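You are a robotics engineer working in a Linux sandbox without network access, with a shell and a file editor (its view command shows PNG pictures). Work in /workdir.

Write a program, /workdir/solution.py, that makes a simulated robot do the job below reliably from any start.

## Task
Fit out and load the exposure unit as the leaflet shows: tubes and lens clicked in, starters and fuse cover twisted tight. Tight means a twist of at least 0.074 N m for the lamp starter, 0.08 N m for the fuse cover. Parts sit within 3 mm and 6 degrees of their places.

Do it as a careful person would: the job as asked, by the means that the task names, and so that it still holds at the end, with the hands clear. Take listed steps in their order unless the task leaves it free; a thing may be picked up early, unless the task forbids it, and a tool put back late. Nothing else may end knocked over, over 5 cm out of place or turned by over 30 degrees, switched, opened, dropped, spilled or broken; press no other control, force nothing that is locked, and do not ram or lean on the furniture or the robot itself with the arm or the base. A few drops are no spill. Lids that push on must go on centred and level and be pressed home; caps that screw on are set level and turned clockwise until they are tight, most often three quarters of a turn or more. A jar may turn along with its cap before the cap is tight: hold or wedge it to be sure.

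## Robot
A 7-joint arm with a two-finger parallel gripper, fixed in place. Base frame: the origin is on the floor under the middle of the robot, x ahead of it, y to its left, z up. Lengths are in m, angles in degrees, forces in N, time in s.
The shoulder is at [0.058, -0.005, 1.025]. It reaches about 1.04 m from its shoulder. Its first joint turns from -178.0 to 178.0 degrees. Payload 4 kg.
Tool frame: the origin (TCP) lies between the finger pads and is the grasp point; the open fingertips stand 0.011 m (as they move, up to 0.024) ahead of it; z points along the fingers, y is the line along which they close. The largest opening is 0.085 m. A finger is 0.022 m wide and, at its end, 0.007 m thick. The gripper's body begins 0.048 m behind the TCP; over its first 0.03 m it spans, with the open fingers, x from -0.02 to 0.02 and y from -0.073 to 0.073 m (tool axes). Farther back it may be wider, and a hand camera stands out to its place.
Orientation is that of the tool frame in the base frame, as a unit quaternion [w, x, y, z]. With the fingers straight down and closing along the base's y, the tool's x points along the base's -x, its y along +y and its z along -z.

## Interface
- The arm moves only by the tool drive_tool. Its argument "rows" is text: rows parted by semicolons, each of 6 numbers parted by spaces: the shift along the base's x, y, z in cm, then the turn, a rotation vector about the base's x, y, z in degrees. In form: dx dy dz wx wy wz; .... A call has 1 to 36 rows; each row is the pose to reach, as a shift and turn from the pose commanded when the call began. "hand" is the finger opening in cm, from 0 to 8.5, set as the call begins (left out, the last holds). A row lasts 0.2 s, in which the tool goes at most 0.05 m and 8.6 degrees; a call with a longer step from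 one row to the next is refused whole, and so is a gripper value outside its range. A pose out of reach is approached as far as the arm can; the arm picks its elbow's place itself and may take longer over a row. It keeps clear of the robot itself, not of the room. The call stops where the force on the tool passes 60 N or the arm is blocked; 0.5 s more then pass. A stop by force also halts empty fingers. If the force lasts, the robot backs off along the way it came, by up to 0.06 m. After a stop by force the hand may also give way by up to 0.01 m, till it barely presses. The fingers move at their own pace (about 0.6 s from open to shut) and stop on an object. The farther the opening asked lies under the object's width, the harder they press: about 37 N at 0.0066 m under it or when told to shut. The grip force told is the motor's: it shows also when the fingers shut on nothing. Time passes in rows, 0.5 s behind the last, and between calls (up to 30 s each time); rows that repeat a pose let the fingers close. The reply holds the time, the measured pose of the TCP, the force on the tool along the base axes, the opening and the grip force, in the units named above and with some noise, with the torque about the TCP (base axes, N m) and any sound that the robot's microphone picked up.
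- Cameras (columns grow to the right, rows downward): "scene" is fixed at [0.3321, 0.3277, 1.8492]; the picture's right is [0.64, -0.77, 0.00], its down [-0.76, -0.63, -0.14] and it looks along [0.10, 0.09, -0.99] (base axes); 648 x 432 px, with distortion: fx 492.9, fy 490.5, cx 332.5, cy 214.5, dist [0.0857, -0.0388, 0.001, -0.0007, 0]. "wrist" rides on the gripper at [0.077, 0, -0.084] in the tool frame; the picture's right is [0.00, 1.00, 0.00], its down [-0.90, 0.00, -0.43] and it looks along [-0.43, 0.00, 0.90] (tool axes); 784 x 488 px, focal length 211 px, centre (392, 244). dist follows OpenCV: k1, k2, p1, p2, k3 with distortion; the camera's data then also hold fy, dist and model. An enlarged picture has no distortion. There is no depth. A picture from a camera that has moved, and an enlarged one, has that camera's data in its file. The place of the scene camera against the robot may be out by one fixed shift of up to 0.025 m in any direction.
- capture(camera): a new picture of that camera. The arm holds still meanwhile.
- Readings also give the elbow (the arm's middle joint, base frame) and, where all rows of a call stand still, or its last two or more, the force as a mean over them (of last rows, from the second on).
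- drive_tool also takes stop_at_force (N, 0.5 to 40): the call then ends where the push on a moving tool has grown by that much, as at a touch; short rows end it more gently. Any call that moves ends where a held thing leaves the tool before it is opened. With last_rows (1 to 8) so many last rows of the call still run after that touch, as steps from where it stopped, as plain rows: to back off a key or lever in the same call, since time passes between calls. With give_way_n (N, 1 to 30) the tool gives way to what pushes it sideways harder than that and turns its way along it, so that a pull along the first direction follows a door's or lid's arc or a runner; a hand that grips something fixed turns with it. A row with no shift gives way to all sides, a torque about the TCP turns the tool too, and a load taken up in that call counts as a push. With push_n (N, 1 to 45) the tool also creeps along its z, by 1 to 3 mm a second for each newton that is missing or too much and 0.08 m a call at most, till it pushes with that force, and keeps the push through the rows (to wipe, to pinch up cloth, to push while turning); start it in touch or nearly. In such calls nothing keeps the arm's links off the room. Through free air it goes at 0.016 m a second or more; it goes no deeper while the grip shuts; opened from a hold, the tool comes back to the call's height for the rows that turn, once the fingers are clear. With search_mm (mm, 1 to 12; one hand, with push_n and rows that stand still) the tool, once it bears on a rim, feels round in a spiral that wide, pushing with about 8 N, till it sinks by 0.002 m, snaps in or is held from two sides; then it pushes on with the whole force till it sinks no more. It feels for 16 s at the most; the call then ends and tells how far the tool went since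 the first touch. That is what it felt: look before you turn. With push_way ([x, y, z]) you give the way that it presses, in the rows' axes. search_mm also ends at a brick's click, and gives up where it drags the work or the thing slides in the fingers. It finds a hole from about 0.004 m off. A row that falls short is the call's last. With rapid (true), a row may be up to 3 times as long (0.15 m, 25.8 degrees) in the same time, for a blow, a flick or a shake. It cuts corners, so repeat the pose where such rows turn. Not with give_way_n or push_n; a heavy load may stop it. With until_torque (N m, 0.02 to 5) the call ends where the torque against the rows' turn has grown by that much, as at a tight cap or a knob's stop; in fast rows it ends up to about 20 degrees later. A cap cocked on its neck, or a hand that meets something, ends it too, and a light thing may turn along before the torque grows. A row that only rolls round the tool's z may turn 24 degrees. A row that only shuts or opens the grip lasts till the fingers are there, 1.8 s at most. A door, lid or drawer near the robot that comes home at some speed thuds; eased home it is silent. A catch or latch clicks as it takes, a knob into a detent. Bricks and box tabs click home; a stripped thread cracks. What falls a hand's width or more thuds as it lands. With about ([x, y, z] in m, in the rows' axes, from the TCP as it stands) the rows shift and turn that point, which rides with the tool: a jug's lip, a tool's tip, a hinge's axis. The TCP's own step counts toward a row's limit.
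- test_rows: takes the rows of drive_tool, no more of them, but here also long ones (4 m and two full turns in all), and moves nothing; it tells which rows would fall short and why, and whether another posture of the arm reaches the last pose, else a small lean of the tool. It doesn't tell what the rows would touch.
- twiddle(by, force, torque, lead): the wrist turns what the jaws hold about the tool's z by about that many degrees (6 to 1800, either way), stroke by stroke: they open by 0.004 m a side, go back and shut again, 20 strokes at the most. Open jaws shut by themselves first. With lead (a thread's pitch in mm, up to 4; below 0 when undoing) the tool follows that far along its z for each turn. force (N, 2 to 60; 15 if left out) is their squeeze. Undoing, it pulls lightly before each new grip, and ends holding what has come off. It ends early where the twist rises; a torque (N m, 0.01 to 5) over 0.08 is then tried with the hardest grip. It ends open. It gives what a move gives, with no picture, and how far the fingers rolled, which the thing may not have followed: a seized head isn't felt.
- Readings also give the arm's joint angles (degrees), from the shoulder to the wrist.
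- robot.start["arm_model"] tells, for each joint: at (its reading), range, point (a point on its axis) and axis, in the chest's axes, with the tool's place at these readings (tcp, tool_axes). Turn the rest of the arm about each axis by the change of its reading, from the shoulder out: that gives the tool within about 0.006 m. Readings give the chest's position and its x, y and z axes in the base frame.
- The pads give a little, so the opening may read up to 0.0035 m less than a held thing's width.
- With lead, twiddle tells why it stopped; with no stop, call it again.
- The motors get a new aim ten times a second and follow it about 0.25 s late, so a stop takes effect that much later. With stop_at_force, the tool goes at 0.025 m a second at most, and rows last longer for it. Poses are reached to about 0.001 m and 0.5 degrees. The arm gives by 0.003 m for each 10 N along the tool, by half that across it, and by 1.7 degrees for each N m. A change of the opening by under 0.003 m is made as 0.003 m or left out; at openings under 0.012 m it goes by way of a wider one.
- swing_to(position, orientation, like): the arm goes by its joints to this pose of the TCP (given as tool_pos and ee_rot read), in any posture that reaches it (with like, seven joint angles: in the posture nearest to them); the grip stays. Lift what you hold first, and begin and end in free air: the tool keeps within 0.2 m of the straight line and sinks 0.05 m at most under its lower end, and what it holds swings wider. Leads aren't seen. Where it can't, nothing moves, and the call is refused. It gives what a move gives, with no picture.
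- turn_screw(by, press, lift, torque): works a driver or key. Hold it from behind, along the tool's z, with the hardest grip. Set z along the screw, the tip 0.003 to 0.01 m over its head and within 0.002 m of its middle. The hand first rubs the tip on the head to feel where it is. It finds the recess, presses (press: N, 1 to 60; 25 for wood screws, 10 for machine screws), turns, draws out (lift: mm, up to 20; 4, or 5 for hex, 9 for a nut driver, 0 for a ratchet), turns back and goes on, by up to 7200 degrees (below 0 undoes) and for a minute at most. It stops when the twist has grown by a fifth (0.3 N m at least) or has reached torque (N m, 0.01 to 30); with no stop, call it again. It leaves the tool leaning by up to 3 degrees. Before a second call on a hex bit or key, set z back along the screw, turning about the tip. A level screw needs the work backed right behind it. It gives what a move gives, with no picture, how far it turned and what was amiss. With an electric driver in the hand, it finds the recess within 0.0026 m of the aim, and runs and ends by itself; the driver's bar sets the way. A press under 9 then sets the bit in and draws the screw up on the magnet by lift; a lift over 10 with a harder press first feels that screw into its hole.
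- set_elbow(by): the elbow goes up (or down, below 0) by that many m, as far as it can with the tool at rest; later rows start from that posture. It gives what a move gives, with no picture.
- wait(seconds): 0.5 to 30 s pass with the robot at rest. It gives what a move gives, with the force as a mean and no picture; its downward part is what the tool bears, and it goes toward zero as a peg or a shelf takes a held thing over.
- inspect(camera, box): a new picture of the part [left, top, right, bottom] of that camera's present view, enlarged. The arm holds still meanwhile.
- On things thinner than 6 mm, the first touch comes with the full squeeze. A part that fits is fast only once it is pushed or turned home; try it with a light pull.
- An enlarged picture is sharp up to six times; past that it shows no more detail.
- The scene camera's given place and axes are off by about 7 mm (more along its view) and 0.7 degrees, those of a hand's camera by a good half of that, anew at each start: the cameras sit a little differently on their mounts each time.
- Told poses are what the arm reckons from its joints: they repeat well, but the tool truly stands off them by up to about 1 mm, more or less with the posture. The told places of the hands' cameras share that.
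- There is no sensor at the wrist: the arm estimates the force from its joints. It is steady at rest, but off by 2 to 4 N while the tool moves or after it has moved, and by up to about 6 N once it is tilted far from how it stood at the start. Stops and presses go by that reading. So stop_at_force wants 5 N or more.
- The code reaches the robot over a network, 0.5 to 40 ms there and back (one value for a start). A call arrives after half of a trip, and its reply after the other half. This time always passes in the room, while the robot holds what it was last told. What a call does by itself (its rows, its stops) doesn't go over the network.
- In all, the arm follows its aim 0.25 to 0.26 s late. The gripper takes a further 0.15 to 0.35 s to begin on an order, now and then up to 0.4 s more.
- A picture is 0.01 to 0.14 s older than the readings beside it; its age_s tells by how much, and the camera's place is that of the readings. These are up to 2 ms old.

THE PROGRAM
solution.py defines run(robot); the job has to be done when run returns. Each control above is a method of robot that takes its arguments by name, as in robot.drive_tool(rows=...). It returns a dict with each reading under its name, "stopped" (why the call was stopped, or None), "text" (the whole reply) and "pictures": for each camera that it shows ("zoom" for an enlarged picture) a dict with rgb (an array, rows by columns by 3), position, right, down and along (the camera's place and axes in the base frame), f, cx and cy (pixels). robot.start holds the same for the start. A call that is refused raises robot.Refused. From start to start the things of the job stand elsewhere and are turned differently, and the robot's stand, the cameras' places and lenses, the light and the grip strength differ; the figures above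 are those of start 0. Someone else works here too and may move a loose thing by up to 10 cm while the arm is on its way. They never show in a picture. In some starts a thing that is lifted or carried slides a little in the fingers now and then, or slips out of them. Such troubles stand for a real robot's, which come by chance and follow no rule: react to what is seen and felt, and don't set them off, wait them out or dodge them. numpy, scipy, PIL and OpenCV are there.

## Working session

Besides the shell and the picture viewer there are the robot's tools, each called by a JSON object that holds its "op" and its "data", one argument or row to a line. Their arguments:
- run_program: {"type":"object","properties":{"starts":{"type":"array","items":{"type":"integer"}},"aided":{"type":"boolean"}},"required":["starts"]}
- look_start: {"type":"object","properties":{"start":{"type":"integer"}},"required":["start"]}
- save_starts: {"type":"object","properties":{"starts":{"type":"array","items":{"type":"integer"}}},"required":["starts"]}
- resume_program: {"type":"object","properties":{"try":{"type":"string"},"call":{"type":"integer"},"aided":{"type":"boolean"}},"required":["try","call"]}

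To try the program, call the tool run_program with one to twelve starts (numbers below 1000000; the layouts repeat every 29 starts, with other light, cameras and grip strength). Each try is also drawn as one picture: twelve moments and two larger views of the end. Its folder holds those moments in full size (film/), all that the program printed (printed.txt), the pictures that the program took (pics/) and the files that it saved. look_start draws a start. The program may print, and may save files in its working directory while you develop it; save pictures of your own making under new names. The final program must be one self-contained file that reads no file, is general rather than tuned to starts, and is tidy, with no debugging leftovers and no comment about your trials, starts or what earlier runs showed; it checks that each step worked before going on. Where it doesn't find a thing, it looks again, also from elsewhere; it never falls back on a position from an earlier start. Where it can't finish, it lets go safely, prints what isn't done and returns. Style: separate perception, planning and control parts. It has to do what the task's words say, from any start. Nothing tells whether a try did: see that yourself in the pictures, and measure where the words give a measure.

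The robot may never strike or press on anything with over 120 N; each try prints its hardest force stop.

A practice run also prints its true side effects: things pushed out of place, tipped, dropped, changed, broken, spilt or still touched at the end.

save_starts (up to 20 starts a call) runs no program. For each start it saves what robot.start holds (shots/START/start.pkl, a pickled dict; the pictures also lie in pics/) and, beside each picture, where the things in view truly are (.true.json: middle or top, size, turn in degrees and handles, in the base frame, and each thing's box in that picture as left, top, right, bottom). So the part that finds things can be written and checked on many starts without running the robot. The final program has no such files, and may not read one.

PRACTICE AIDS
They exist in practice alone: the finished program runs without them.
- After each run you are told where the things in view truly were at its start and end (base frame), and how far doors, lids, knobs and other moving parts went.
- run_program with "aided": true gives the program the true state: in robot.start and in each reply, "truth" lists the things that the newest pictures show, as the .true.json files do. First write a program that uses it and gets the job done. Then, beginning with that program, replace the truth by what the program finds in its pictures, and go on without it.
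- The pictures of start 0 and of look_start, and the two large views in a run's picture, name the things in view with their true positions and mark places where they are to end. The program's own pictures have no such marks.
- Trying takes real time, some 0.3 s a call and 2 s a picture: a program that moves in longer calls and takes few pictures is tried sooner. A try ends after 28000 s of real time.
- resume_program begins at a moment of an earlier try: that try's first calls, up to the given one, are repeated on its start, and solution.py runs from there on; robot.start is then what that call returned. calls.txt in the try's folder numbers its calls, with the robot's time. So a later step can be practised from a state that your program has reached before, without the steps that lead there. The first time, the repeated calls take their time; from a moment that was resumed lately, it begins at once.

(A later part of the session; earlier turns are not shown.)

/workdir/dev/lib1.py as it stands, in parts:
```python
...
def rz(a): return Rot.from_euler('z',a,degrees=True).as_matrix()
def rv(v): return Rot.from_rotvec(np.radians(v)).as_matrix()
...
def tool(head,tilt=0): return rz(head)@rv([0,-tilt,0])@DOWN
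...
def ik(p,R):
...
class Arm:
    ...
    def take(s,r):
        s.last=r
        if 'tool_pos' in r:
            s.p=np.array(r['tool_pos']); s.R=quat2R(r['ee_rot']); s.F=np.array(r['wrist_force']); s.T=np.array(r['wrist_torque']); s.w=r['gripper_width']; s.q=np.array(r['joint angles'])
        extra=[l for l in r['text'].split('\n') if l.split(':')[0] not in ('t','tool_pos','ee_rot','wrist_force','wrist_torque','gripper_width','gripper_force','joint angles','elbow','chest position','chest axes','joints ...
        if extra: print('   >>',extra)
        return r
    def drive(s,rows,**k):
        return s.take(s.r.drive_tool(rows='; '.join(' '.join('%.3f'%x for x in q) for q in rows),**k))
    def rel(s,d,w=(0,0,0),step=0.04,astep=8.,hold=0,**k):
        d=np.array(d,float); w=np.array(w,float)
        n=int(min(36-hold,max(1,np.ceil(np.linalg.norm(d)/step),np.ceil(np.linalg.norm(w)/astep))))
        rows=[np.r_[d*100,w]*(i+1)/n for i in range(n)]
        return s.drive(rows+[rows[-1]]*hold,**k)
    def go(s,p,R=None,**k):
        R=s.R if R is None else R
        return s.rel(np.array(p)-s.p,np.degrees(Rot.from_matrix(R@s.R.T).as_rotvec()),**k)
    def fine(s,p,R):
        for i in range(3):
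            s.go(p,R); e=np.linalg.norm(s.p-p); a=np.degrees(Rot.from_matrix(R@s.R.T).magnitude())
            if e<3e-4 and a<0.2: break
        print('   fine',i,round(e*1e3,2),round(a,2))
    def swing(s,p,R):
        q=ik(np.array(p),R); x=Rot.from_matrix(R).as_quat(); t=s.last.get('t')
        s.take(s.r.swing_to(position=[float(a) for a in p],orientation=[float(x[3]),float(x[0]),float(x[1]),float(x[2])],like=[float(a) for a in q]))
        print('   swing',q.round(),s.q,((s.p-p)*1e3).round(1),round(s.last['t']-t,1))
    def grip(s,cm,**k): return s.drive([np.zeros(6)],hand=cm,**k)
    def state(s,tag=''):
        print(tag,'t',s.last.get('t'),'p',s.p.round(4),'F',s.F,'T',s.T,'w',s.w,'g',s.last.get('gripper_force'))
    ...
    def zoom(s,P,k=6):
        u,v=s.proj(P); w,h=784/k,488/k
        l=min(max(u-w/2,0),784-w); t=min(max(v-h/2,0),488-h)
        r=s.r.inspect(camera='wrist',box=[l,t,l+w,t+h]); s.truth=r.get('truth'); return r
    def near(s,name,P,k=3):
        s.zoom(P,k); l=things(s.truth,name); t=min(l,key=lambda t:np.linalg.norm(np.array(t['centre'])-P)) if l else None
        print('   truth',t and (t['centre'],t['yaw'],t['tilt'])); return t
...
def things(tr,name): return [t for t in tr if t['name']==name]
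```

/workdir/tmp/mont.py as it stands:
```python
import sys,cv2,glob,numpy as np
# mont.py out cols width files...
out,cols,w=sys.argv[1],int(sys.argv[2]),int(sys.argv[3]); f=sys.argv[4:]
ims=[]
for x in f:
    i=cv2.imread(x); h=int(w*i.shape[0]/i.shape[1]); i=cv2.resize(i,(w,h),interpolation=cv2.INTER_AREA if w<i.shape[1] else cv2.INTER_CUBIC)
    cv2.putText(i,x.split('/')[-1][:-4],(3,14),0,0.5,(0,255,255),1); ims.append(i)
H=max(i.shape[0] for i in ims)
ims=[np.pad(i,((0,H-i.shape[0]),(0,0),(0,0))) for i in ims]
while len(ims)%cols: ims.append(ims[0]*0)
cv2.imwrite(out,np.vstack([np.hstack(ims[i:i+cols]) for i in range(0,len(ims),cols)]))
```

{"op": "run_program", "data": {
  "starts": [12],
  "aided": true
}}

```text
start 12: the program ran to its end; ended at 106 s after 53 calls; force stops 0; side effects: none; picture: runs/008_start12/film.png
truly, at the start (base frame, m): ring weight middle [0.466, -0.194, 0.76], turned -127.0 degrees; ring weight middle [0.55, -0.173, 0.76], turned -135.0 degrees; cartridge fuse middle [0.663, -0.233, 0.771], turned 74.0 degrees; glass top middle [0.597, -0.363, 0.768], turned -135.0 degrees; coated screen middle [0.201, -0.863, 0.765], turned 155.0 degrees; pressure pad middle [-0.014, -0.792, 0.789], turned -134.0 degrees; lamp tube middle [0.333, -0.411, 0.764], turned -135.0 degrees; lamp tube middle [0.213, -0.531, 0.764], turned -135.0 degrees; lamp tube middle [0.3, -0.378, 0.764], turned -135.0 degrees; lamp tube middle [0.18, -0.498, 0.764], turned -135.0 degrees; lamp starter middle [0.142, -0.63, 0.769], turned -135.0 degrees; lamp starter middle [0.099, -0.697, 0.763], turned 33.0 degrees; lamp starter middle [0.103, -0.591, 0.769], turned -135.0 degrees; lamp starter middle [0.151, -0.683, 0.763],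 turned 23.0 degrees; fuse cover middle [0.503, -0.251, 0.767], turned -162.0 degrees; pilot lens middle [0.409, -0.315, 0.762], turned -99.0 degrees
truly, at the end (base frame, m): ring weight middle [0.466, -0.195, 0.76], turned -127.0 degrees; ring weight middle [0.55, -0.173, 0.76], turned -135.0 degrees; cartridge fuse middle [0.663, -0.233, 0.771], turned 74.0 degrees; glass top middle [0.597, -0.364, 0.768], turned -135.0 degrees; coated screen middle [0.201, -0.863, 0.765], turned 156.0 degrees; pressure pad middle [-0.014, -0.792, 0.789], turned -134.0 degrees; lamp tube middle [0.333, -0.411, 0.764], turned -135.0 degrees; lamp tube middle [0.213, -0.532, 0.764], turned -135.0 degrees; lamp tube middle [0.3, -0.378, 0.764], turned -135.0 degrees; lamp tube middle [0.18, -0.498, 0.764], turned -135.0 degrees; lamp starter middle [0.333, -0.644, 0.817], turned 135.0 degrees; lamp starter middle [0.101, -0.696, 0.762], turned 19.0 degrees; lamp starter middle [0.298, -0.68, 0.817], turned -173.0 degrees; lamp starter middle [0.153, -0.683, 0.762], turned 11.0 degrees; fuse cover middle [0.503, -0.251, 0.767], turned -162.0 degrees; pilot lens middle [0.409, -0.315, 0.762], turned -99.0 degrees

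   >> ["stopped in row 8: the force on the tool changed by as much as was asked; the commanded pose now lies on the row's line, as far along as the tool got"]
touch t 83.3 p [ 0.2982 -0.6792  0.8415] F [ 0.2  2.1 -1. ] T [-0.13  0.08  0.16] w 0.0211 g 31.5
   truth ([0.298, -0.68, 0.818], -85.0, 0)
turn 60 t 85.2 p [ 0.2982 -0.6794  0.8413] F [-0.9  5.2  0.5] T [-0.11  0.15  0.24] w 0.0211 g 31.7
turn 45 t 87.6 p [ 0.2983 -0.6794  0.8412] F [-1.   3.4  0.4] T [ 0.03 -0.09  0.3 ] w 0.0211 g 32.1
turn 30 t 89.5 p [ 0.2983 -0.6794  0.841 ] F [-0.7  4.4 -0.3] T [0.01 0.08 0.16] w 0.0211 g 31.3
turn 15 t 92.2 p [ 0.2981 -0.6796  0.8407] F [-0.7  3.7 -3.4] T [-0.05  0.    0.15] w 0.0211 g 31.6
turn 1 t 94.6 p [ 0.2981 -0.6796  0.8405] F [-1.   3.8 -3.3] T [-0.13  0.05  0.04] w 0.0211 g 32.1
   >> ['stopped in row 7: the torque grew by the amount asked; the commanded pose is now the measured one']
turn -13 t 96.8 p [ 0.2981 -0.6796  0.8403] F [-0.4  1.9 -2.1] T [-0.12 -0.05  0.08] w 0.0211 g 32.1
   >> ['stopped in row 2: the torque grew by the amount asked; the commanded pose is now the measured one']
turn -14 t 97.7 p [ 0.2981 -0.6798  0.8404] F [-0.2 -0.6 -1.4] T [-0.01 -0.03  0.04] w 0.0211 g 31.6
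   >> ['stopped in row 2: the torque grew by the amount asked; the commanded pose is now the measured one']
turn -16 t 98.6 p [ 0.2981 -0.6799  0.8404] F [-0.3  1.3 -1.1] T [-0.16 -0.12  0.17] w 0.0211 g 32.0
   >> ['stopped in row 3: the torque grew by the amount asked; the commanded pose is now the measured one']
turn -18 t 99.5 p [ 0.2981 -0.6799  0.8404] F [-0.9  0.8 -0.6] T [-0.16 -0.21  0.02] w 0.0211 g 31.7
   >> ['stopped in row 3: the torque grew by the amount asked; the commanded pose is now the measured one']
turn -21 t 100.5 p [ 0.298  -0.6799  0.8404] F [ 0.1  1.7 -1. ] T [-0.21 -0.11 -0.02] w 0.0211 g 31.7
   >> ['stopped in row 2: the torque grew by the amount asked; the commanded pose is now the measured one']
turn -22 t 101.4 p [ 0.298  -0.6799  0.8404] F [ 0.8  0.  -1.4] T [-0.01  0.04  0.17] w 0.0211 g 31.3
   >> ['stopped in row 2: the torque grew by the amount asked; the commanded pose is now the measured one']
turn -23 t 102.3 p [ 0.298  -0.6799  0.8404] F [ 0.2  1.3 -0.5] T [-0.23  0.07  0.14] w 0.0208 g 32.4
   truth ([0.298, -0.68, 0.817], -173.0, 0)
   >> ['out of reach, approached as far as the arm can: row 2 (row 2: joint 4 at its end (1 is at the shoulder); short by 0.023 m and 0.0 degrees)']
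   truth ([0.298, -0.68, 0.817], -173.0, 0)
```

```bash
cd /workdir; cat $(ls -d runs/* | tail -1)/printed.txt | cut -c1-420 | head -42
```

```text
   swing [-83.  50.   0.  43.  -0.  87.  38.] [-82.8  50.   -0.6  43.2   0.6  87.1  37.5] [-0.3  0.5 -0.1] 8.4
   truth ([0.142, -0.63, 0.769], -135.0, 0)
   fine 2 0.83 0.33
grip t 13.8 p [ 0.1424 -0.6307  0.7931] F [-1.3  2.1 -0.4] T [-0.31 -0.26  0.19] w 0.0211 g 31.3
lift t 15.9 p [ 0.1424 -0.6302  0.9228] F [ 1.   0.5 -0.3] T [-0.03  0.07  0.08] w 0.0211 g 31.3
   fine 2 0.27 0.26
hover t 20.5 p [ 0.3332 -0.6443  0.859 ] F [ 0.   1.2 -0.4] T [-0.14 -0.08  0.07] w 0.0211 g 31.6
   truth ([0.333, -0.644, 0.835], -135.0, 1)
   >> ["stopped in row 7: the force on the tool changed by as much as was asked; the commanded pose now lies on the row's line, as far along as the tool got"]
touch t 22.5 p [ 0.3337 -0.6441  0.842 ] F [ 0.3 -0.4  0.7] T [-0.05  0.06  0.17] w 0.0211 g 31.8
   truth ([0.333, -0.644, 0.818], -135.0, 0)
   >> ['fingers rolled: 71.0', 'strokes: 3', 'stopped: the twist at the wrist rose to the torque asked for']
tw t 37.3 p [ 0.3338 -0.6436  0.8425] F [ 2.  -0.2 -0.1] T [0.02 0.17 0.18] w 0.0319 g 0.0
   truth ([0.333, -0.644, 0.817], 136.0, 0)
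   >> ['fingers rolled: 2.0', 'strokes: 2', 'stopped: the twist at the wrist rose to the torque asked for']
tw t 48.9 p [ 0.3339 -0.6438  0.8429] F [ 0.6 -0.8 -0.9] T [0.11 0.14 0.23] w 0.0319 g 0.0
   truth ([0.333, -0.644, 0.817], 136.0, 0)
   >> ['fingers rolled: 2.0', 'strokes: 2', 'stopped: the twist at the wrist rose to the torque asked for']
tw t 60.3 p [ 0.3341 -0.6437  0.843 ] F [ 0.2  0.  -0.6] T [ 0.05  0.02 -0.02] w 0.0319 g 0.1
   truth ([0.333, -0.644, 0.817], 135.0, 0)
   swing [-86.  42.  -0.  58.   0.  79.  41.] [-85.9  42.2   0.5  58.4  -0.6  79.2  41.1] [ 0.2  0.1 -0. ] 7.2
   truth ([0.103, -0.591, 0.769], -135.0, 0)
   fine 2 0.85 0.49
grip t 73.8 p [ 0.1036 -0.5908  0.7922] F [ 0.   0.9 -1.7] T [-0.13  0.    0.13] w 0.0211 g 31.8
lift t 75.2 p [ 0.1035 -0.5904  0.9223] F [ 0.4  1.1 -1.3] T [-0.17 -0.02  0.13] w 0.0211 g 31.5
   >> ['out of reach, approached as far as the arm can: row 7 (row 7: joint 4 at its end (1 is at the shoulder); short by 0.029 m and 7.0 degrees)']
   fine 2 0.4 0.5
hover t 81.2 p [ 0.298  -0.6801  0.859 ] F [ 0.   1.1 -2.1] T [-0.08  0.01  0.18] w 0.0211 g 32.2
   truth ([0.298, -0.681, 0.836], -85.0, 0)
   >> ["stopped in row 8: the force on the tool changed by as much as was asked; the commanded pose now lies on the row's line, as far along as the tool got"]
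touch t 83.3 p [ 0.2982 -0.6792  0.8415] F [ 0.2  2.1 -1. ] T [-0.13  0.08  0.16] w 0.0211 g 31.5
   truth ([0.298, -0.68, 0.818], -85.0, 0)
turn 60 t 85.2 p [ 0.2982 -0.6794  0.8413] F [-0.9  5.2  0.5] T [-0.11  0.15  0.24] w 0.0211 g 31.7
turn 45 t 87.6 p [ 0.2983 -0.6794  0.8412] F [-1.   3.4  0.4] T [ 0.03 -0.09  0.3 ] w 0.0211 g 32.1
turn 30 t 89.5 p [ 0.2983 -0.6794  0.841 ] F [-0.7  4.4 -0.3] T [0.01 0.08 0.16] w 0.0211 g 31.3
turn 15 t 92.2 p [ 0.2981 -0.6796  0.8407] F [-0.7  3.7 -3.4] T [-0.05  0.    0.15] w 0.0211 g 31.6
turn 1 t 94.6 p [ 0.2981 -0.6796  0.8405] F [-1.   3.8 -3.3] T [-0.13  0.05  0.04] w 0.0211 g 32.1
   >> ['stopped in row 7: the torque grew by the amount asked; the commanded pose is now the measured one']
turn -13 t 96.8 p [ 0.2981 -0.6796  0.8403] F [-0.4  1.9 -2.1] T [-0.12 -0.05  0.08] w 0.0211 g 32.1
   >> ['stopped in row 2: the torque grew by the amount asked; the commanded pose is now the measured one']
turn -14 t 97.7 p [ 0.2981 -0.6798  0.8404] F [-0.2 -0.6 -1.4] T [-0.01 -0.03  0.04] w 0.0211 g 31.6
   >> ['stopped in row 2: the torque grew by the amount asked; the commanded pose is now the measured one']
```

```bash
cd /workdir
cat > dev/p5.py <<'E'
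def run(robot):
    A=Arm(robot); tr=A.truth
    t=things(tr,'glass top')[0]; B=rz(t['yaw']); y0=t['yaw']; O=np.r_[(np.array(t['centre'])+B@[0.2543,-0.0124,0])[:2],0]
    W=lambda u,v,z: O+B@[u,v,z]
    C=lambda n,i=0: np.array(things(tr,n)[i]['centre'])
    def pick(name,c,R,w,off):
        print(name); A.swing(c+off+0.15*Z,R); A.go(c+off+0.05*Z,R,hand=w); c=np.array(A.near(name,c,2 if np.linalg.norm(off)>0.04 else 5)['centre'])
        A.fine(c+off,R); A.grip(0); A.state('grip'); A.rel(0.11*Z); A.state('lift')
    def put(name,s,R,off,h,k=4):
        A.go(s+off+(h+0.05)*Z,R); A.fine(s+off+h*Z,R); A.state('hover'); A.near(name,s+h*Z*0.7,k)
        A.rel(-(h+0.01)*Z,stop_at_force=6,step=0.003); A.state('touch'); A.near(name,s,k)
    def leave(name,w,k=3):
        p=A.p.copy(); A.grip(w); A.rel(0.08*Z); A.near(name,p-0.02*Z,k)
    R=tool(y0-90); o=0.031*Z
    pick('cartridge fuse',C('cartridge fuse'),R,2.4,o); put('cartridge fuse',W(0.136,-0.05,0.819),R,o,0.032); leave('cartridge fuse',2.0)
    o=0.021*Z; pick('pilot lens',C('pilot lens'),R,3.6,o); put('pilot lens',W(0.185,-0.075,0.81),R,o,0.018)
    for f in (8,14,20,28,36):
        r=A.drive([np.zeros(6)]*6,push_n=f); A.state('push %d'%f)
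        if 'heard' in r: break
    A.rel(0.005*Z); leave('pilot lens',3.1)
    o=0.021*Z; pick('fuse cover',C('fuse cover'),R,4.2,o); R=tool(y0+30); A.go(A.p,R,astep=8); put('fuse cover',W(0.136,-0.05,0.825),R,o,0.036)
    for i in range(8):
        r=A.rel([0,0,0],[0,0,-30],astep=4,until_torque=0.12); A.state('turn %d'%A.q[6])
        if r['stopped']: break
    A.near('fuse cover',A.p-o,4)
    A.take(robot.twiddle(by=720,lead=1,torque=0.12)); A.state('tw'); leave('fuse cover',3.8)
    R=tool(y0-90); o=B@[-0.09,0,0.024]
    pick('glass top',C('glass top'),R,3.0,o); put('glass top',W(0,0,0.8085),R,o,0.02,1.5); leave('glass top',2.4,1.5)
    o=B@[-0.071,0,0.028]
    pick('coated screen',C('coated screen'),R,3.4,o); put('coated screen',W(0,0,0.817),R,o,0.03,1.5); leave('coated screen',2.8,1.5)
    a=(things(tr,'pressure pad')[0]['yaw']-y0+45)%90-45; o=0.035*Z
    pick('pressure pad',C('pressure pad'),tool(y0-90+a),3,o); put('pressure pad',W(0,0,0.842),R,o,0.04,1.5); leave('pressure pad',3,1.5)
    for i in range(2):
        o=0.016*Z; pick('ring weight',C('ring weight',i),tool(y0-90-45*i),6.6,o); A.rel(0.04*Z); put('ring weight',W(0,0,0.835+0.016*i),R,o,0.062-0.016*i,2); leave('ring weight',6.4,2)
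E
cat dev/lib1.py dev/p5.py > solution.py
```

```text
(no output)
```

{"op": "run_program", "data": {
  "starts": [10],
  "aided": true
}}

```text
start 10: the program crashed; ended at 172 s after 98 calls; force stops 0; side effects: none; picture: runs/009_start10/film.png
truly, at the start (base frame, m): ring weight middle [0.195, 0.386, 0.76], turned -45.0 degrees; ring weight middle [0.12, 0.413, 0.76], turned -40.0 degrees; cartridge fuse middle [0.305, 0.326, 0.771], turned -45.0 degrees; glass top middle [0.328, 0.491, 0.768], turned -45.0 degrees; coated screen middle [0.757, 0.086, 0.765], turned -45.0 degrees; pressure pad middle [0.742, -0.153, 0.789], turned -119.0 degrees; lamp tube middle [0.376, 0.227, 0.764], turned -45.0 degrees; lamp tube middle [0.496, 0.107, 0.764], turned -45.0 degrees; lamp tube middle [0.343, 0.194, 0.764], turned -45.0 degrees; lamp tube middle [0.463, 0.074, 0.764], turned -45.0 degrees; lamp starter middle [0.619, 0.063, 0.763], turned -34.0 degrees; lamp starter middle [0.632, -0.033, 0.763], turned 60.0 degrees; lamp starter middle [0.533, 0.001, 0.763], turned 43.0 degrees; lamp starter middle [0.566, -0.043, 0.763], turned 83.0 degrees; fuse cover middle [0.164, 0.46, 0.767], turned 155.0 degrees; pilot lens middle [0.24, 0.342, 0.762], turned -45.0 degrees
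truly, at the end (base frame, m): ring weight middle [0.195, 0.386, 0.76], turned -45.0 degrees; ring weight middle [0.12, 0.413, 0.76], turned -40.0 degrees; glass top middle [0.499, 0.302, 0.808], turned -45.0 degrees; coated screen middle [0.501, 0.303, 0.816], turned -45.0 degrees; pressure pad middle [0.742, -0.153, 0.789], turned -119.0 degrees; lamp tube middle [0.376, 0.227, 0.764], turned -45.0 degrees; lamp tube middle [0.496, 0.107, 0.764], turned -45.0 degrees; lamp tube middle [0.343, 0.194, 0.764], turned -45.0 degrees; lamp tube middle [0.463, 0.074, 0.764], turned -45.0 degrees; lamp starter middle [0.621, 0.062, 0.762], turned -23.0 degrees; lamp starter middle [0.633, -0.03, 0.762], turned 83.0 degrees; lamp starter middle [0.533, 0.004, 0.763], turned 105.0 degrees; lamp starter middle [0.568, -0.041, 0.763], turned 55.0 degrees; fuse cover middle [0.559, 0.17, 0.83], turned -80.0 degrees; pilot lens middle [0.576, 0.118, 0.81], turned -45.0 degrees; lamp case middle [0.535, 0.266, 0.788], turned -45.0 degrees
 [-0.8  0.1 -4. ] T [0.46 0.12 0.  ] w 0.0139 g 36.9
   fine 2 0.42 0.08
hover t 146.0 p [0.4352 0.3664 0.8526] F [-1.3  0.1 -3.1] T [0.28 0.01 0.07] w 0.0139 g 36.5
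   truth ([0.499, 0.303, 0.826], -45.0, 2)
   >> ["stopped in row 10: the force on the tool changed by as much as was asked; the commanded pose now lies on the row's line, as far along as the tool got"]
touch t 148.5 p [0.4353 0.3662 0.8316] F [ 0.3  0.6 -1.6] T [0.1  0.08 0.14] w 0.0139 g 37.4
   truth ([0.499, 0.302, 0.809], -45.0, 0)
   truth ([0.499, 0.302, 0.808], -45.0, 0)
coated screen
   swing [12. 56. -0. 36.  0. 88. 33.] [11.4 55.5 -1.1 36.5  0.8 88.  32.8] [-0.3 -0.2 -0.8] 2.8
   truth ([0.757, 0.086, 0.765], -45.0, 0)
   fine 2 1.1 0.25
grip t 159.5 p [0.7061 0.1357 0.7933] F [0.8 0.9 1.3] T [-0.21 -0.05  0.18] w 0.018 g 36.9
lift t 161.3 p [0.706  0.1359 0.903 ] F [-1.8 -1.  -0.7] T [ 0.27 -0.27  0.02] w 0.018 g 36.6
   fine 2 1.0 0.25
hover t 166.8 p [0.4497 0.3522 0.8747] F [-1.4 -1.8 -0.1] T [ 0.23 -0.1   0.  ] w 0.018 g 36.0
   truth ([0.5, 0.302, 0.846], -45.0, 0)
   >> ["stopped in row 13: the force on the tool changed by as much as was asked; the commanded pose now lies on the row's line, as far along as the tool got"]
touch t 169.9 p [0.4494 0.3522 0.8448] F [-1.6 -0.7  2. ] T [ 0.21 -0.26  0.  ] w 0.018 g 36.8
   truth ([0.5, 0.302, 0.816], -45.0, 0)
   truth ([0.501, 0.303, 0.816], -45.0, 0)
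pressure pad
Traceback (most recent call last):
  File "solution.py", line 99, in run
    pick('pressure pad',C('pressure pad'),tool(y0-90+a),3,o); put('pressure pad',W(0,0,0.842),R,o,0.04,1.5); leave('pressure pad',3,1.5)
    ~~~~^^^^^^^^^^^^^^^^^^^^^^^^^^^^^^^^^^^^^^^^^^^^^^^^^^^^
  File "solution.py", line 74, in pick
    print(name); A.swing(c+off+0.15*Z,R); A.go(c+off+0.05*Z,R,hand=w); c=np.array(A.near(name,c,2 if np.linalg.norm(off)>0.04 else 5)['centre'])
                 ~~~~~~~^^^^^^^^^^^^^^^^
  File "solution.py", line 50, in swing
    s.take(s.r.swing_to(position=[float(a) for a in p],orientation=[float(x[3]),float(x[0]),float(x[1]),float(x[2])],like=[float(a) for a in q]))
                                                                                                                                             ^
TypeError: 'NoneType' object is not iterable
```

```bash
cd /workdir; cat $(ls -d runs/* | tail -1)/printed.txt | grep -v -e swing -e "force on the tool changed" | cut -c1-150 | head -95
```

```text
cartridge fuse
   truth ([0.305, 0.326, 0.771], -45.0, 0)
   fine 2 0.22 0.27
grip t 13.1 p [0.305  0.326  0.8025] F [-0.3 -1.1  0.5] T [ 0.26 -0.08  0.11] w 0.0101 g 36.4
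lift t 14.4 p [0.3046 0.3264 0.9131] F [-1.   1.   1.8] T [-0.06 -0.17  0.06] w 0.0101 g 36.9
   fine 2 1.38 0.26
hover t 18.9 p [0.5589 0.1701 0.8826] F [-1.6  0.2  0.2] T [ 0.06 -0.29  0.  ] w 0.0101 g 37.1
   truth ([0.559, 0.17, 0.851], -45.0, 1)
touch t 22.1 p [0.5595 0.1702 0.8504] F [-1.3 -0.2 -0.4] T [ 0.13 -0.15  0.05] w 0.0101 g 37.2
   truth ([0.559, 0.17, 0.819], -45.0, 1)
   truth ([0.559, 0.17, 0.819], -45.0, 0)
pilot lens
   truth ([0.24, 0.342, 0.762], -45.0, 0)
   fine 1 0.3 0.12
grip t 31.1 p [0.2398 0.3422 0.7828] F [-0.9  0.1  1.5] T [-0.05 -0.24  0.1 ] w 0.0209 g 36.6
lift t 32.4 p [0.2404 0.3414 0.8931] F [-0.7 -0.4  0.9] T [ 0.14 -0.17  0.02] w 0.0209 g 37.0
   fine 2 0.56 0.12
hover t 37.5 p [0.5769 0.1188 0.8495] F [-0.5 -0.4  1.3] T [ 0.11 -0.19  0.14] w 0.0209 g 36.8
   truth ([0.576, 0.118, 0.829], -45.0, 0)
touch t 39.7 p [0.5773 0.1187 0.832 ] F [0.6 1.3 1.2] T [-0.11  0.06  0.08] w 0.0209 g 37.1
   truth ([0.577, 0.118, 0.811], -45.0, 0)
push 8 t 41.4 p [0.5775 0.1185 0.8319] F [-1.5  1.7  7.7] T [-0.09  0.11  0.08] w 0.0209 g 36.4
   >> ['heard: snap']
push 14 t 43.2 p [0.5769 0.1186 0.8308] F [-2.3 -0.3 13.1] T [-0.02  0.27  0.11] w 0.0209 g 36.9
   truth ([0.576, 0.118, 0.81], -45.0, 0)
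fuse cover
   truth ([0.164, 0.46, 0.767], 155.0, 0)
   fine 2 0.94 0.16
grip t 55.6 p [0.1639 0.4607 0.7883] F [-0.4  0.6  1.2] T [-0.14 -0.19  0.04] w 0.0271 g 36.3
lift t 56.9 p [0.164  0.4607 0.8993] F [-0.7  1.7 -0.2] T [-0.11 -0.21  0.14] w 0.0271 g 37.1
   fine 2 0.39 0.21
hover t 65.9 p [0.56   0.1711 0.8823] F [-0.6  0.5  0.1] T [-0.05 -0.08  0.04] w 0.0271 g 37.1
   truth ([0.56, 0.171, 0.861], -85.0, 0)
touch t 68.8 p [0.5595 0.1708 0.8555] F [-0.2  1.5  2.2] T [-0.21 -0.11  0.07] w 0.0271 g 37.0
   truth ([0.559, 0.17, 0.834], -84.0, 0)
turn 103 t 70.9 p [0.5596 0.1708 0.8553] F [-3.3 -0.2  1.2] T [ 0.18 -0.19  0.15] w 0.0271 g 36.0
turn 77 t 73.0 p [0.5596 0.1708 0.8551] F [-0.9 -0.4  0.8] T [-0.04 -0.16  0.04] w 0.0271 g 36.4
   >> ['stopped in row 6: the torque grew by the amount asked; the commanded pose is now the measured one']
turn 63 t 75.1 p [0.5596 0.1709 0.855 ] F [0.1 2.1 0.5] T [-0.33 -0.07  0.12] w 0.0271 g 37.0
   truth ([0.559, 0.17, 0.834], -162.0, 0)
   >> ['fingers rolled: 631.0', 'strokes: 6', 'stopped: the twist at the wrist rose to the torque asked for']
tw t 129.5 p [0.5594 0.1705 0.852 ] F [-0.6  0.2  1.2] T [ 0.07 -0.02  0.14] w 0.0408 g 0.0
   truth ([0.559, 0.17, 0.83], -80.0, 0)
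glass top
   truth ([0.328, 0.491, 0.768], -45.0, 0)
   fine 2 0.76 0.56
grip t 139.1 p [0.2642 0.5545 0.7914] F [-1.8  0.5  0.2] T [ 0.09 -0.47  0.21] w 0.0139 g 37.1
lift t 140.2 p [0.2639 0.5541 0.9009] F [-0.8  0.1 -4. ] T [0.46 0.12 0.  ] w 0.0139 g 36.9
   fine 2 0.42 0.08
hover t 146.0 p [0.4352 0.3664 0.8526] F [-1.3  0.1 -3.1] T [0.28 0.01 0.07] w 0.0139 g 36.5
   truth ([0.499, 0.303, 0.826], -45.0, 2)
touch t 148.5 p [0.4353 0.3662 0.8316] F [ 0.3  0.6 -1.6] T [0.1  0.08 0.14] w 0.0139 g 37.4
   truth ([0.499, 0.302, 0.809], -45.0, 0)
   truth ([0.499, 0.302, 0.808], -45.0, 0)
coated screen
   truth ([0.757, 0.086, 0.765], -45.0, 0)
   fine 2 1.1 0.25
grip t 159.5 p [0.7061 0.1357 0.7933] F [0.8 0.9 1.3] T [-0.21 -0.05  0.18] w 0.018 g 36.9
lift t 161.3 p [0.706  0.1359 0.903 ] F [-1.8 -1.  -0.7] T [ 0.27 -0.27  0.02] w 0.018 g 36.6
   fine 2 1.0 0.25
hover t 166.8 p [0.4497 0.3522 0.8747] F [-1.4 -1.8 -0.1] T [ 0.23 -0.1   0.  ] w 0.018 g 36.0
   truth ([0.5, 0.302, 0.846], -45.0, 0)
touch t 169.9 p [0.4494 0.3522 0.8448] F [-1.6 -0.7  2. ] T [ 0.21 -0.26  0.  ] w 0.018 g 36.8
   truth ([0.5, 0.302, 0.816], -45.0, 0)
   truth ([0.501, 0.303, 0.816], -45.0, 0)
pressure pad
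Traceback (most recent call last):
  File "solution.py", line 99, in run
    pick('pressure pad',C('pressure pad'),tool(y0-90+a),3,o); put('pressure pad',W(0,0,0.842),R,o,0.04,1.5); leave('pressure pad',3,1.5)
    ~~~~^^^^^^^^^^^^^^^^^^^^^^^^^^^^^^^^^^^^^^^^^^^^^^^^^^^^
  File "solution.py", line 74, in pick
TypeError: 'NoneType' object is not iterable
```

```bash
cd /workdir; df -h . | tail -1
cat > dev/p6.py <<'E'
def aim(head,tilt,roll=0):
    return rz(head)@rv([0,-tilt,0])@np.diag([1.,-1,-1])@rz(roll)
def run(robot):
    A=Arm(robot); tr=A.truth; log=[]; n=[0]
    class Cnt:
        def __getattr__(s,k):
            def f(**a): n[0]+=1; return getattr(robot,k)(**a)
            return f
    A.r=Cnt()
    def rec(tag,r,P=None): log.append(dict(tag=tag,n=n[0],p=A.p.tolist(),R=A.R.tolist(),w=A.w,q=A.q.tolist(),truth=r.get('truth'),P=None if P is None else list(P)))
    t=things(tr,'glass top')[0]; B=rz(t['yaw']); y0=t['yaw']; O=np.r_[(np.array(t['centre'])+B@[0.2543,-0.0124,0])[:2],0]
    W=lambda u,v,z: O+B@[u,v,z]
    def view(tag,P,head,tilt,roll,dist,k):
        while True:
            R=aim(head,tilt,roll); p=P-R[:,2]*dist-R@[0.077,0,-0.084]
            if ik(p,R) is not None and np.linalg.norm(p-R[:,2]*L3-S)<0.72: break
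            tilt+=4
            if tilt>70: return
        try: A.swing(p,R)
        except robot.Refused as e: print('refused',tag,e); return
        rec(tag,A.zoom(P,k),P)
    hd=lambda P: np.degrees(np.arctan2(P[1],P[0]-0.06))
    h=hd(A.p); A.swing(S+rz(h)@[0.38,0,0.08],aim(h,25)); rec('look',A.r.capture(camera='wrist'))
    P=W(0.055,0,0.8); h=hd(P)
    for dh,tl,ro in [(0,12,-110),(0,12,0),(0,12,110),(60,32,60),(0,40,0),(-60,32,-60)]:
        view('unit',P,h+dh,tl,ro,0.27,2.2)
    for u in (-0.33,-0.08,0.17,0.45):
        view('survey',W(u,-0.075,0.752),y0+90,20,0,0.38,2)
    for name in ('coated screen','pressure pad','lamp starter','lamp tube','cartridge fuse','pilot lens','fuse cover','ring weight','glass top'):
        for t in things(tr,name):
            c=np.array(t['centre']); s=max(t['size'])
            if name=='lamp tube' and t['centre'][2]==0.764 and t is not things(tr,name)[0]: continue
            view(name,c,hd(c),25,0,0.23+0.3*s,6 if s<0.04 else 5 if s<0.06 else 3 if s<0.14 else 2.4)
            if name=='pressure pad': pass
    A.swing(W(-0.2,-0.15,0.90),aim(y0+90,10)); rec('fingers',A.zoom(A.p+A.R[:,2]*0.003,3)); A.grip(2.2); rec('fingers',A.zoom(A.p+A.R[:,2]*0.01,6))
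    json.dump(dict(start=tr,log=log),open('log.json','w'))
E
sed -i "s/^        print('   swing'.*$/        pass/" dev/lib1.py; cat dev/lib1.py dev/p6.py > solution.py
```

```text
/dev/vda        252G  1.6G   80G   2% /
```

{"op": "run_program", "data": {
  "starts": [0,1],
  "aided": true
}}

```text
start 0: the program ran to its end; ended at 95 s after 54 calls; force stops 0; side effects: none; picture: runs/010_start0/film.png
truly, at the start (base frame, m): ring weight middle [0.252, 0.635, 0.76], turned 35.0 degrees; ring weight middle [0.154, 0.679, 0.76], turned -150.0 degrees; cartridge fuse middle [0.251, 0.527, 0.759], turned 53.0 degrees; glass top middle [0.363, 0.738, 0.768], turned -45.0 degrees; coated screen middle [0.793, 0.333, 0.765], turned -45.0 degrees; pressure pad middle [0.767, 0.093, 0.789], turned 159.0 degrees; lamp tube middle [0.411, 0.475, 0.764], turned -45.0 degrees; lamp tube middle [0.531, 0.355, 0.764], turned -45.0 degrees; lamp tube middle [0.378, 0.442, 0.764], turned -45.0 degrees; lamp tube middle [0.448, 0.287, 0.748], turned -49.0 degrees; lamp starter middle [0.615, 0.278, 0.762], turned 21.0 degrees; lamp starter middle [0.744, 0.236, 0.763], turned -11.0 degrees; lamp starter middle [0.69, 0.275, 0.763], turned 11.0 degrees; lamp starter middle [0.605, 0.144, 0.757], turned -136.0 degrees; fuse cover middle [0.224, 0.572, 0.767], turned 50.0 degrees; pilot lens middle [0.317, 0.603, 0.762], turned 173.0 degrees
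truly, at the end (base frame, m): ring weight middle [0.252, 0.635, 0.76], turned 35.0 degrees; ring weight middle [0.154, 0.679, 0.76], turned -150.0 degrees; cartridge fuse middle [0.251, 0.527, 0.759], turned 53.0 degrees; glass top middle [0.363, 0.738, 0.768], turned -45.0 degrees; coated screen middle [0.793, 0.333, 0.765], turned -45.0 degrees; pressure pad middle [0.767, 0.093, 0.789], turned 159.0 degrees; lamp tube middle [0.411, 0.475, 0.764], turned -45.0 degrees; lamp tube middle [0.531, 0.355, 0.764], turned -45.0 degrees; lamp tube middle [0.378, 0.442, 0.764], turned -45.0 degrees; lamp tube middle [0.448, 0.287, 0.748], turned -49.0 degrees; lamp starter middle [0.615, 0.278, 0.762], turned 21.0 degrees; lamp starter middle [0.744, 0.236, 0.763], turned -11.0 degrees; lamp starter middle [0.69, 0.275, 0.763], turned 11.0 degrees; lamp starter middle [0.605, 0.144, 0.757], turned -136.0 degrees; fuse cover middle [0.224, 0.572, 0.767], turned 50.0 degrees; pilot lens middle [0.317, 0.603, 0.762], turned 173.0 degrees

start 1: the program ran to its end; ended at 99 s after 52 calls; force stops 0; side effects: none; picture: runs/010_start1/film.png
truly, at the start (base frame, m): ring weight middle [0.165, 0.57, 0.76], turned 140.0 degrees; ring weight middle [0.11, 0.622, 0.76], turned -134.0 degrees; cartridge fuse middle [0.283, 0.526, 0.771], turned -162.0 degrees; glass top middle [0.328, 0.703, 0.768], turned -45.0 degrees; coated screen middle [0.81, 0.308, 0.765], turned 52.0 degrees; pressure pad middle [0.709, 0.071, 0.789], turned -148.0 degrees; lamp tube middle [0.216, 0.626, 0.76], turned 123.0 degrees; lamp tube middle [0.496, 0.319, 0.764], turned -45.0 degrees; lamp tube middle [0.343, 0.406, 0.764], turned -45.0 degrees; lamp tube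 middle [0.463, 0.286, 0.764], turned -45.0 degrees; lamp starter middle [0.783, 0.164, 0.763], turned 31.0 degrees; lamp starter middle [0.641, 0.195, 0.763], turned -16.0 degrees; lamp starter middle [0.518, 0.152, 0.75], turned -143.0 degrees; lamp starter middle [0.633, 0.315, 0.763], turned 47.0 degrees; fuse cover middle [0.262, 0.479, 0.767], turned -169.0 degrees; pilot lens middle [0.201, 0.52, 0.762], turned 133.0 degrees
truly, at the end (base frame, m): ring weight middle [0.165, 0.57, 0.76], turned 140.0 degrees; ring weight middle [0.11, 0.622, 0.76], turned -134.0 degrees; cartridge fuse middle [0.283, 0.526, 0.771], turned -162.0 degrees; glass top middle [0.328, 0.703, 0.768], turned -45.0 degrees; coated screen middle [0.81, 0.308, 0.765], turned 52.0 degrees; pressure pad middle [0.709, 0.071, 0.789], turned -148.0 degrees; lamp tube middle [0.216, 0.626, 0.76], turned 123.0 degrees; lamp tube middle [0.496, 0.319, 0.764], turned -45.0 degrees; lamp tube middle [0.343, 0.406, 0.764], turned -45.0 degrees; lamp tube middle [0.463, 0.286, 0.764], turned -45.0 degrees; lamp starter middle [0.783, 0.164, 0.763], turned 31.0 degrees; lamp starter middle [0.641, 0.195, 0.763], turned -16.0 degrees; lamp starter middle [0.518, 0.152, 0.75], turned -143.0 degrees; lamp starter middle [0.633, 0.315, 0.763], turned 47.0 degrees; fuse cover middle [0.262, 0.479, 0.767], turned -169.0 degrees; pilot lens middle [0.201, 0.52, 0.762], turned 133.0 degrees
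```

```bash
cd /workdir; ls runs; python3 tmp/mont.py tmp/a.png 5 380 $(ls runs/*_start0/pics/*.png | sed -n '3,50p')
```

```text
002_start1
004_start11
005_start11
006_start8
007_start8
008_start12
009_start10
010_start0
010_start1
```

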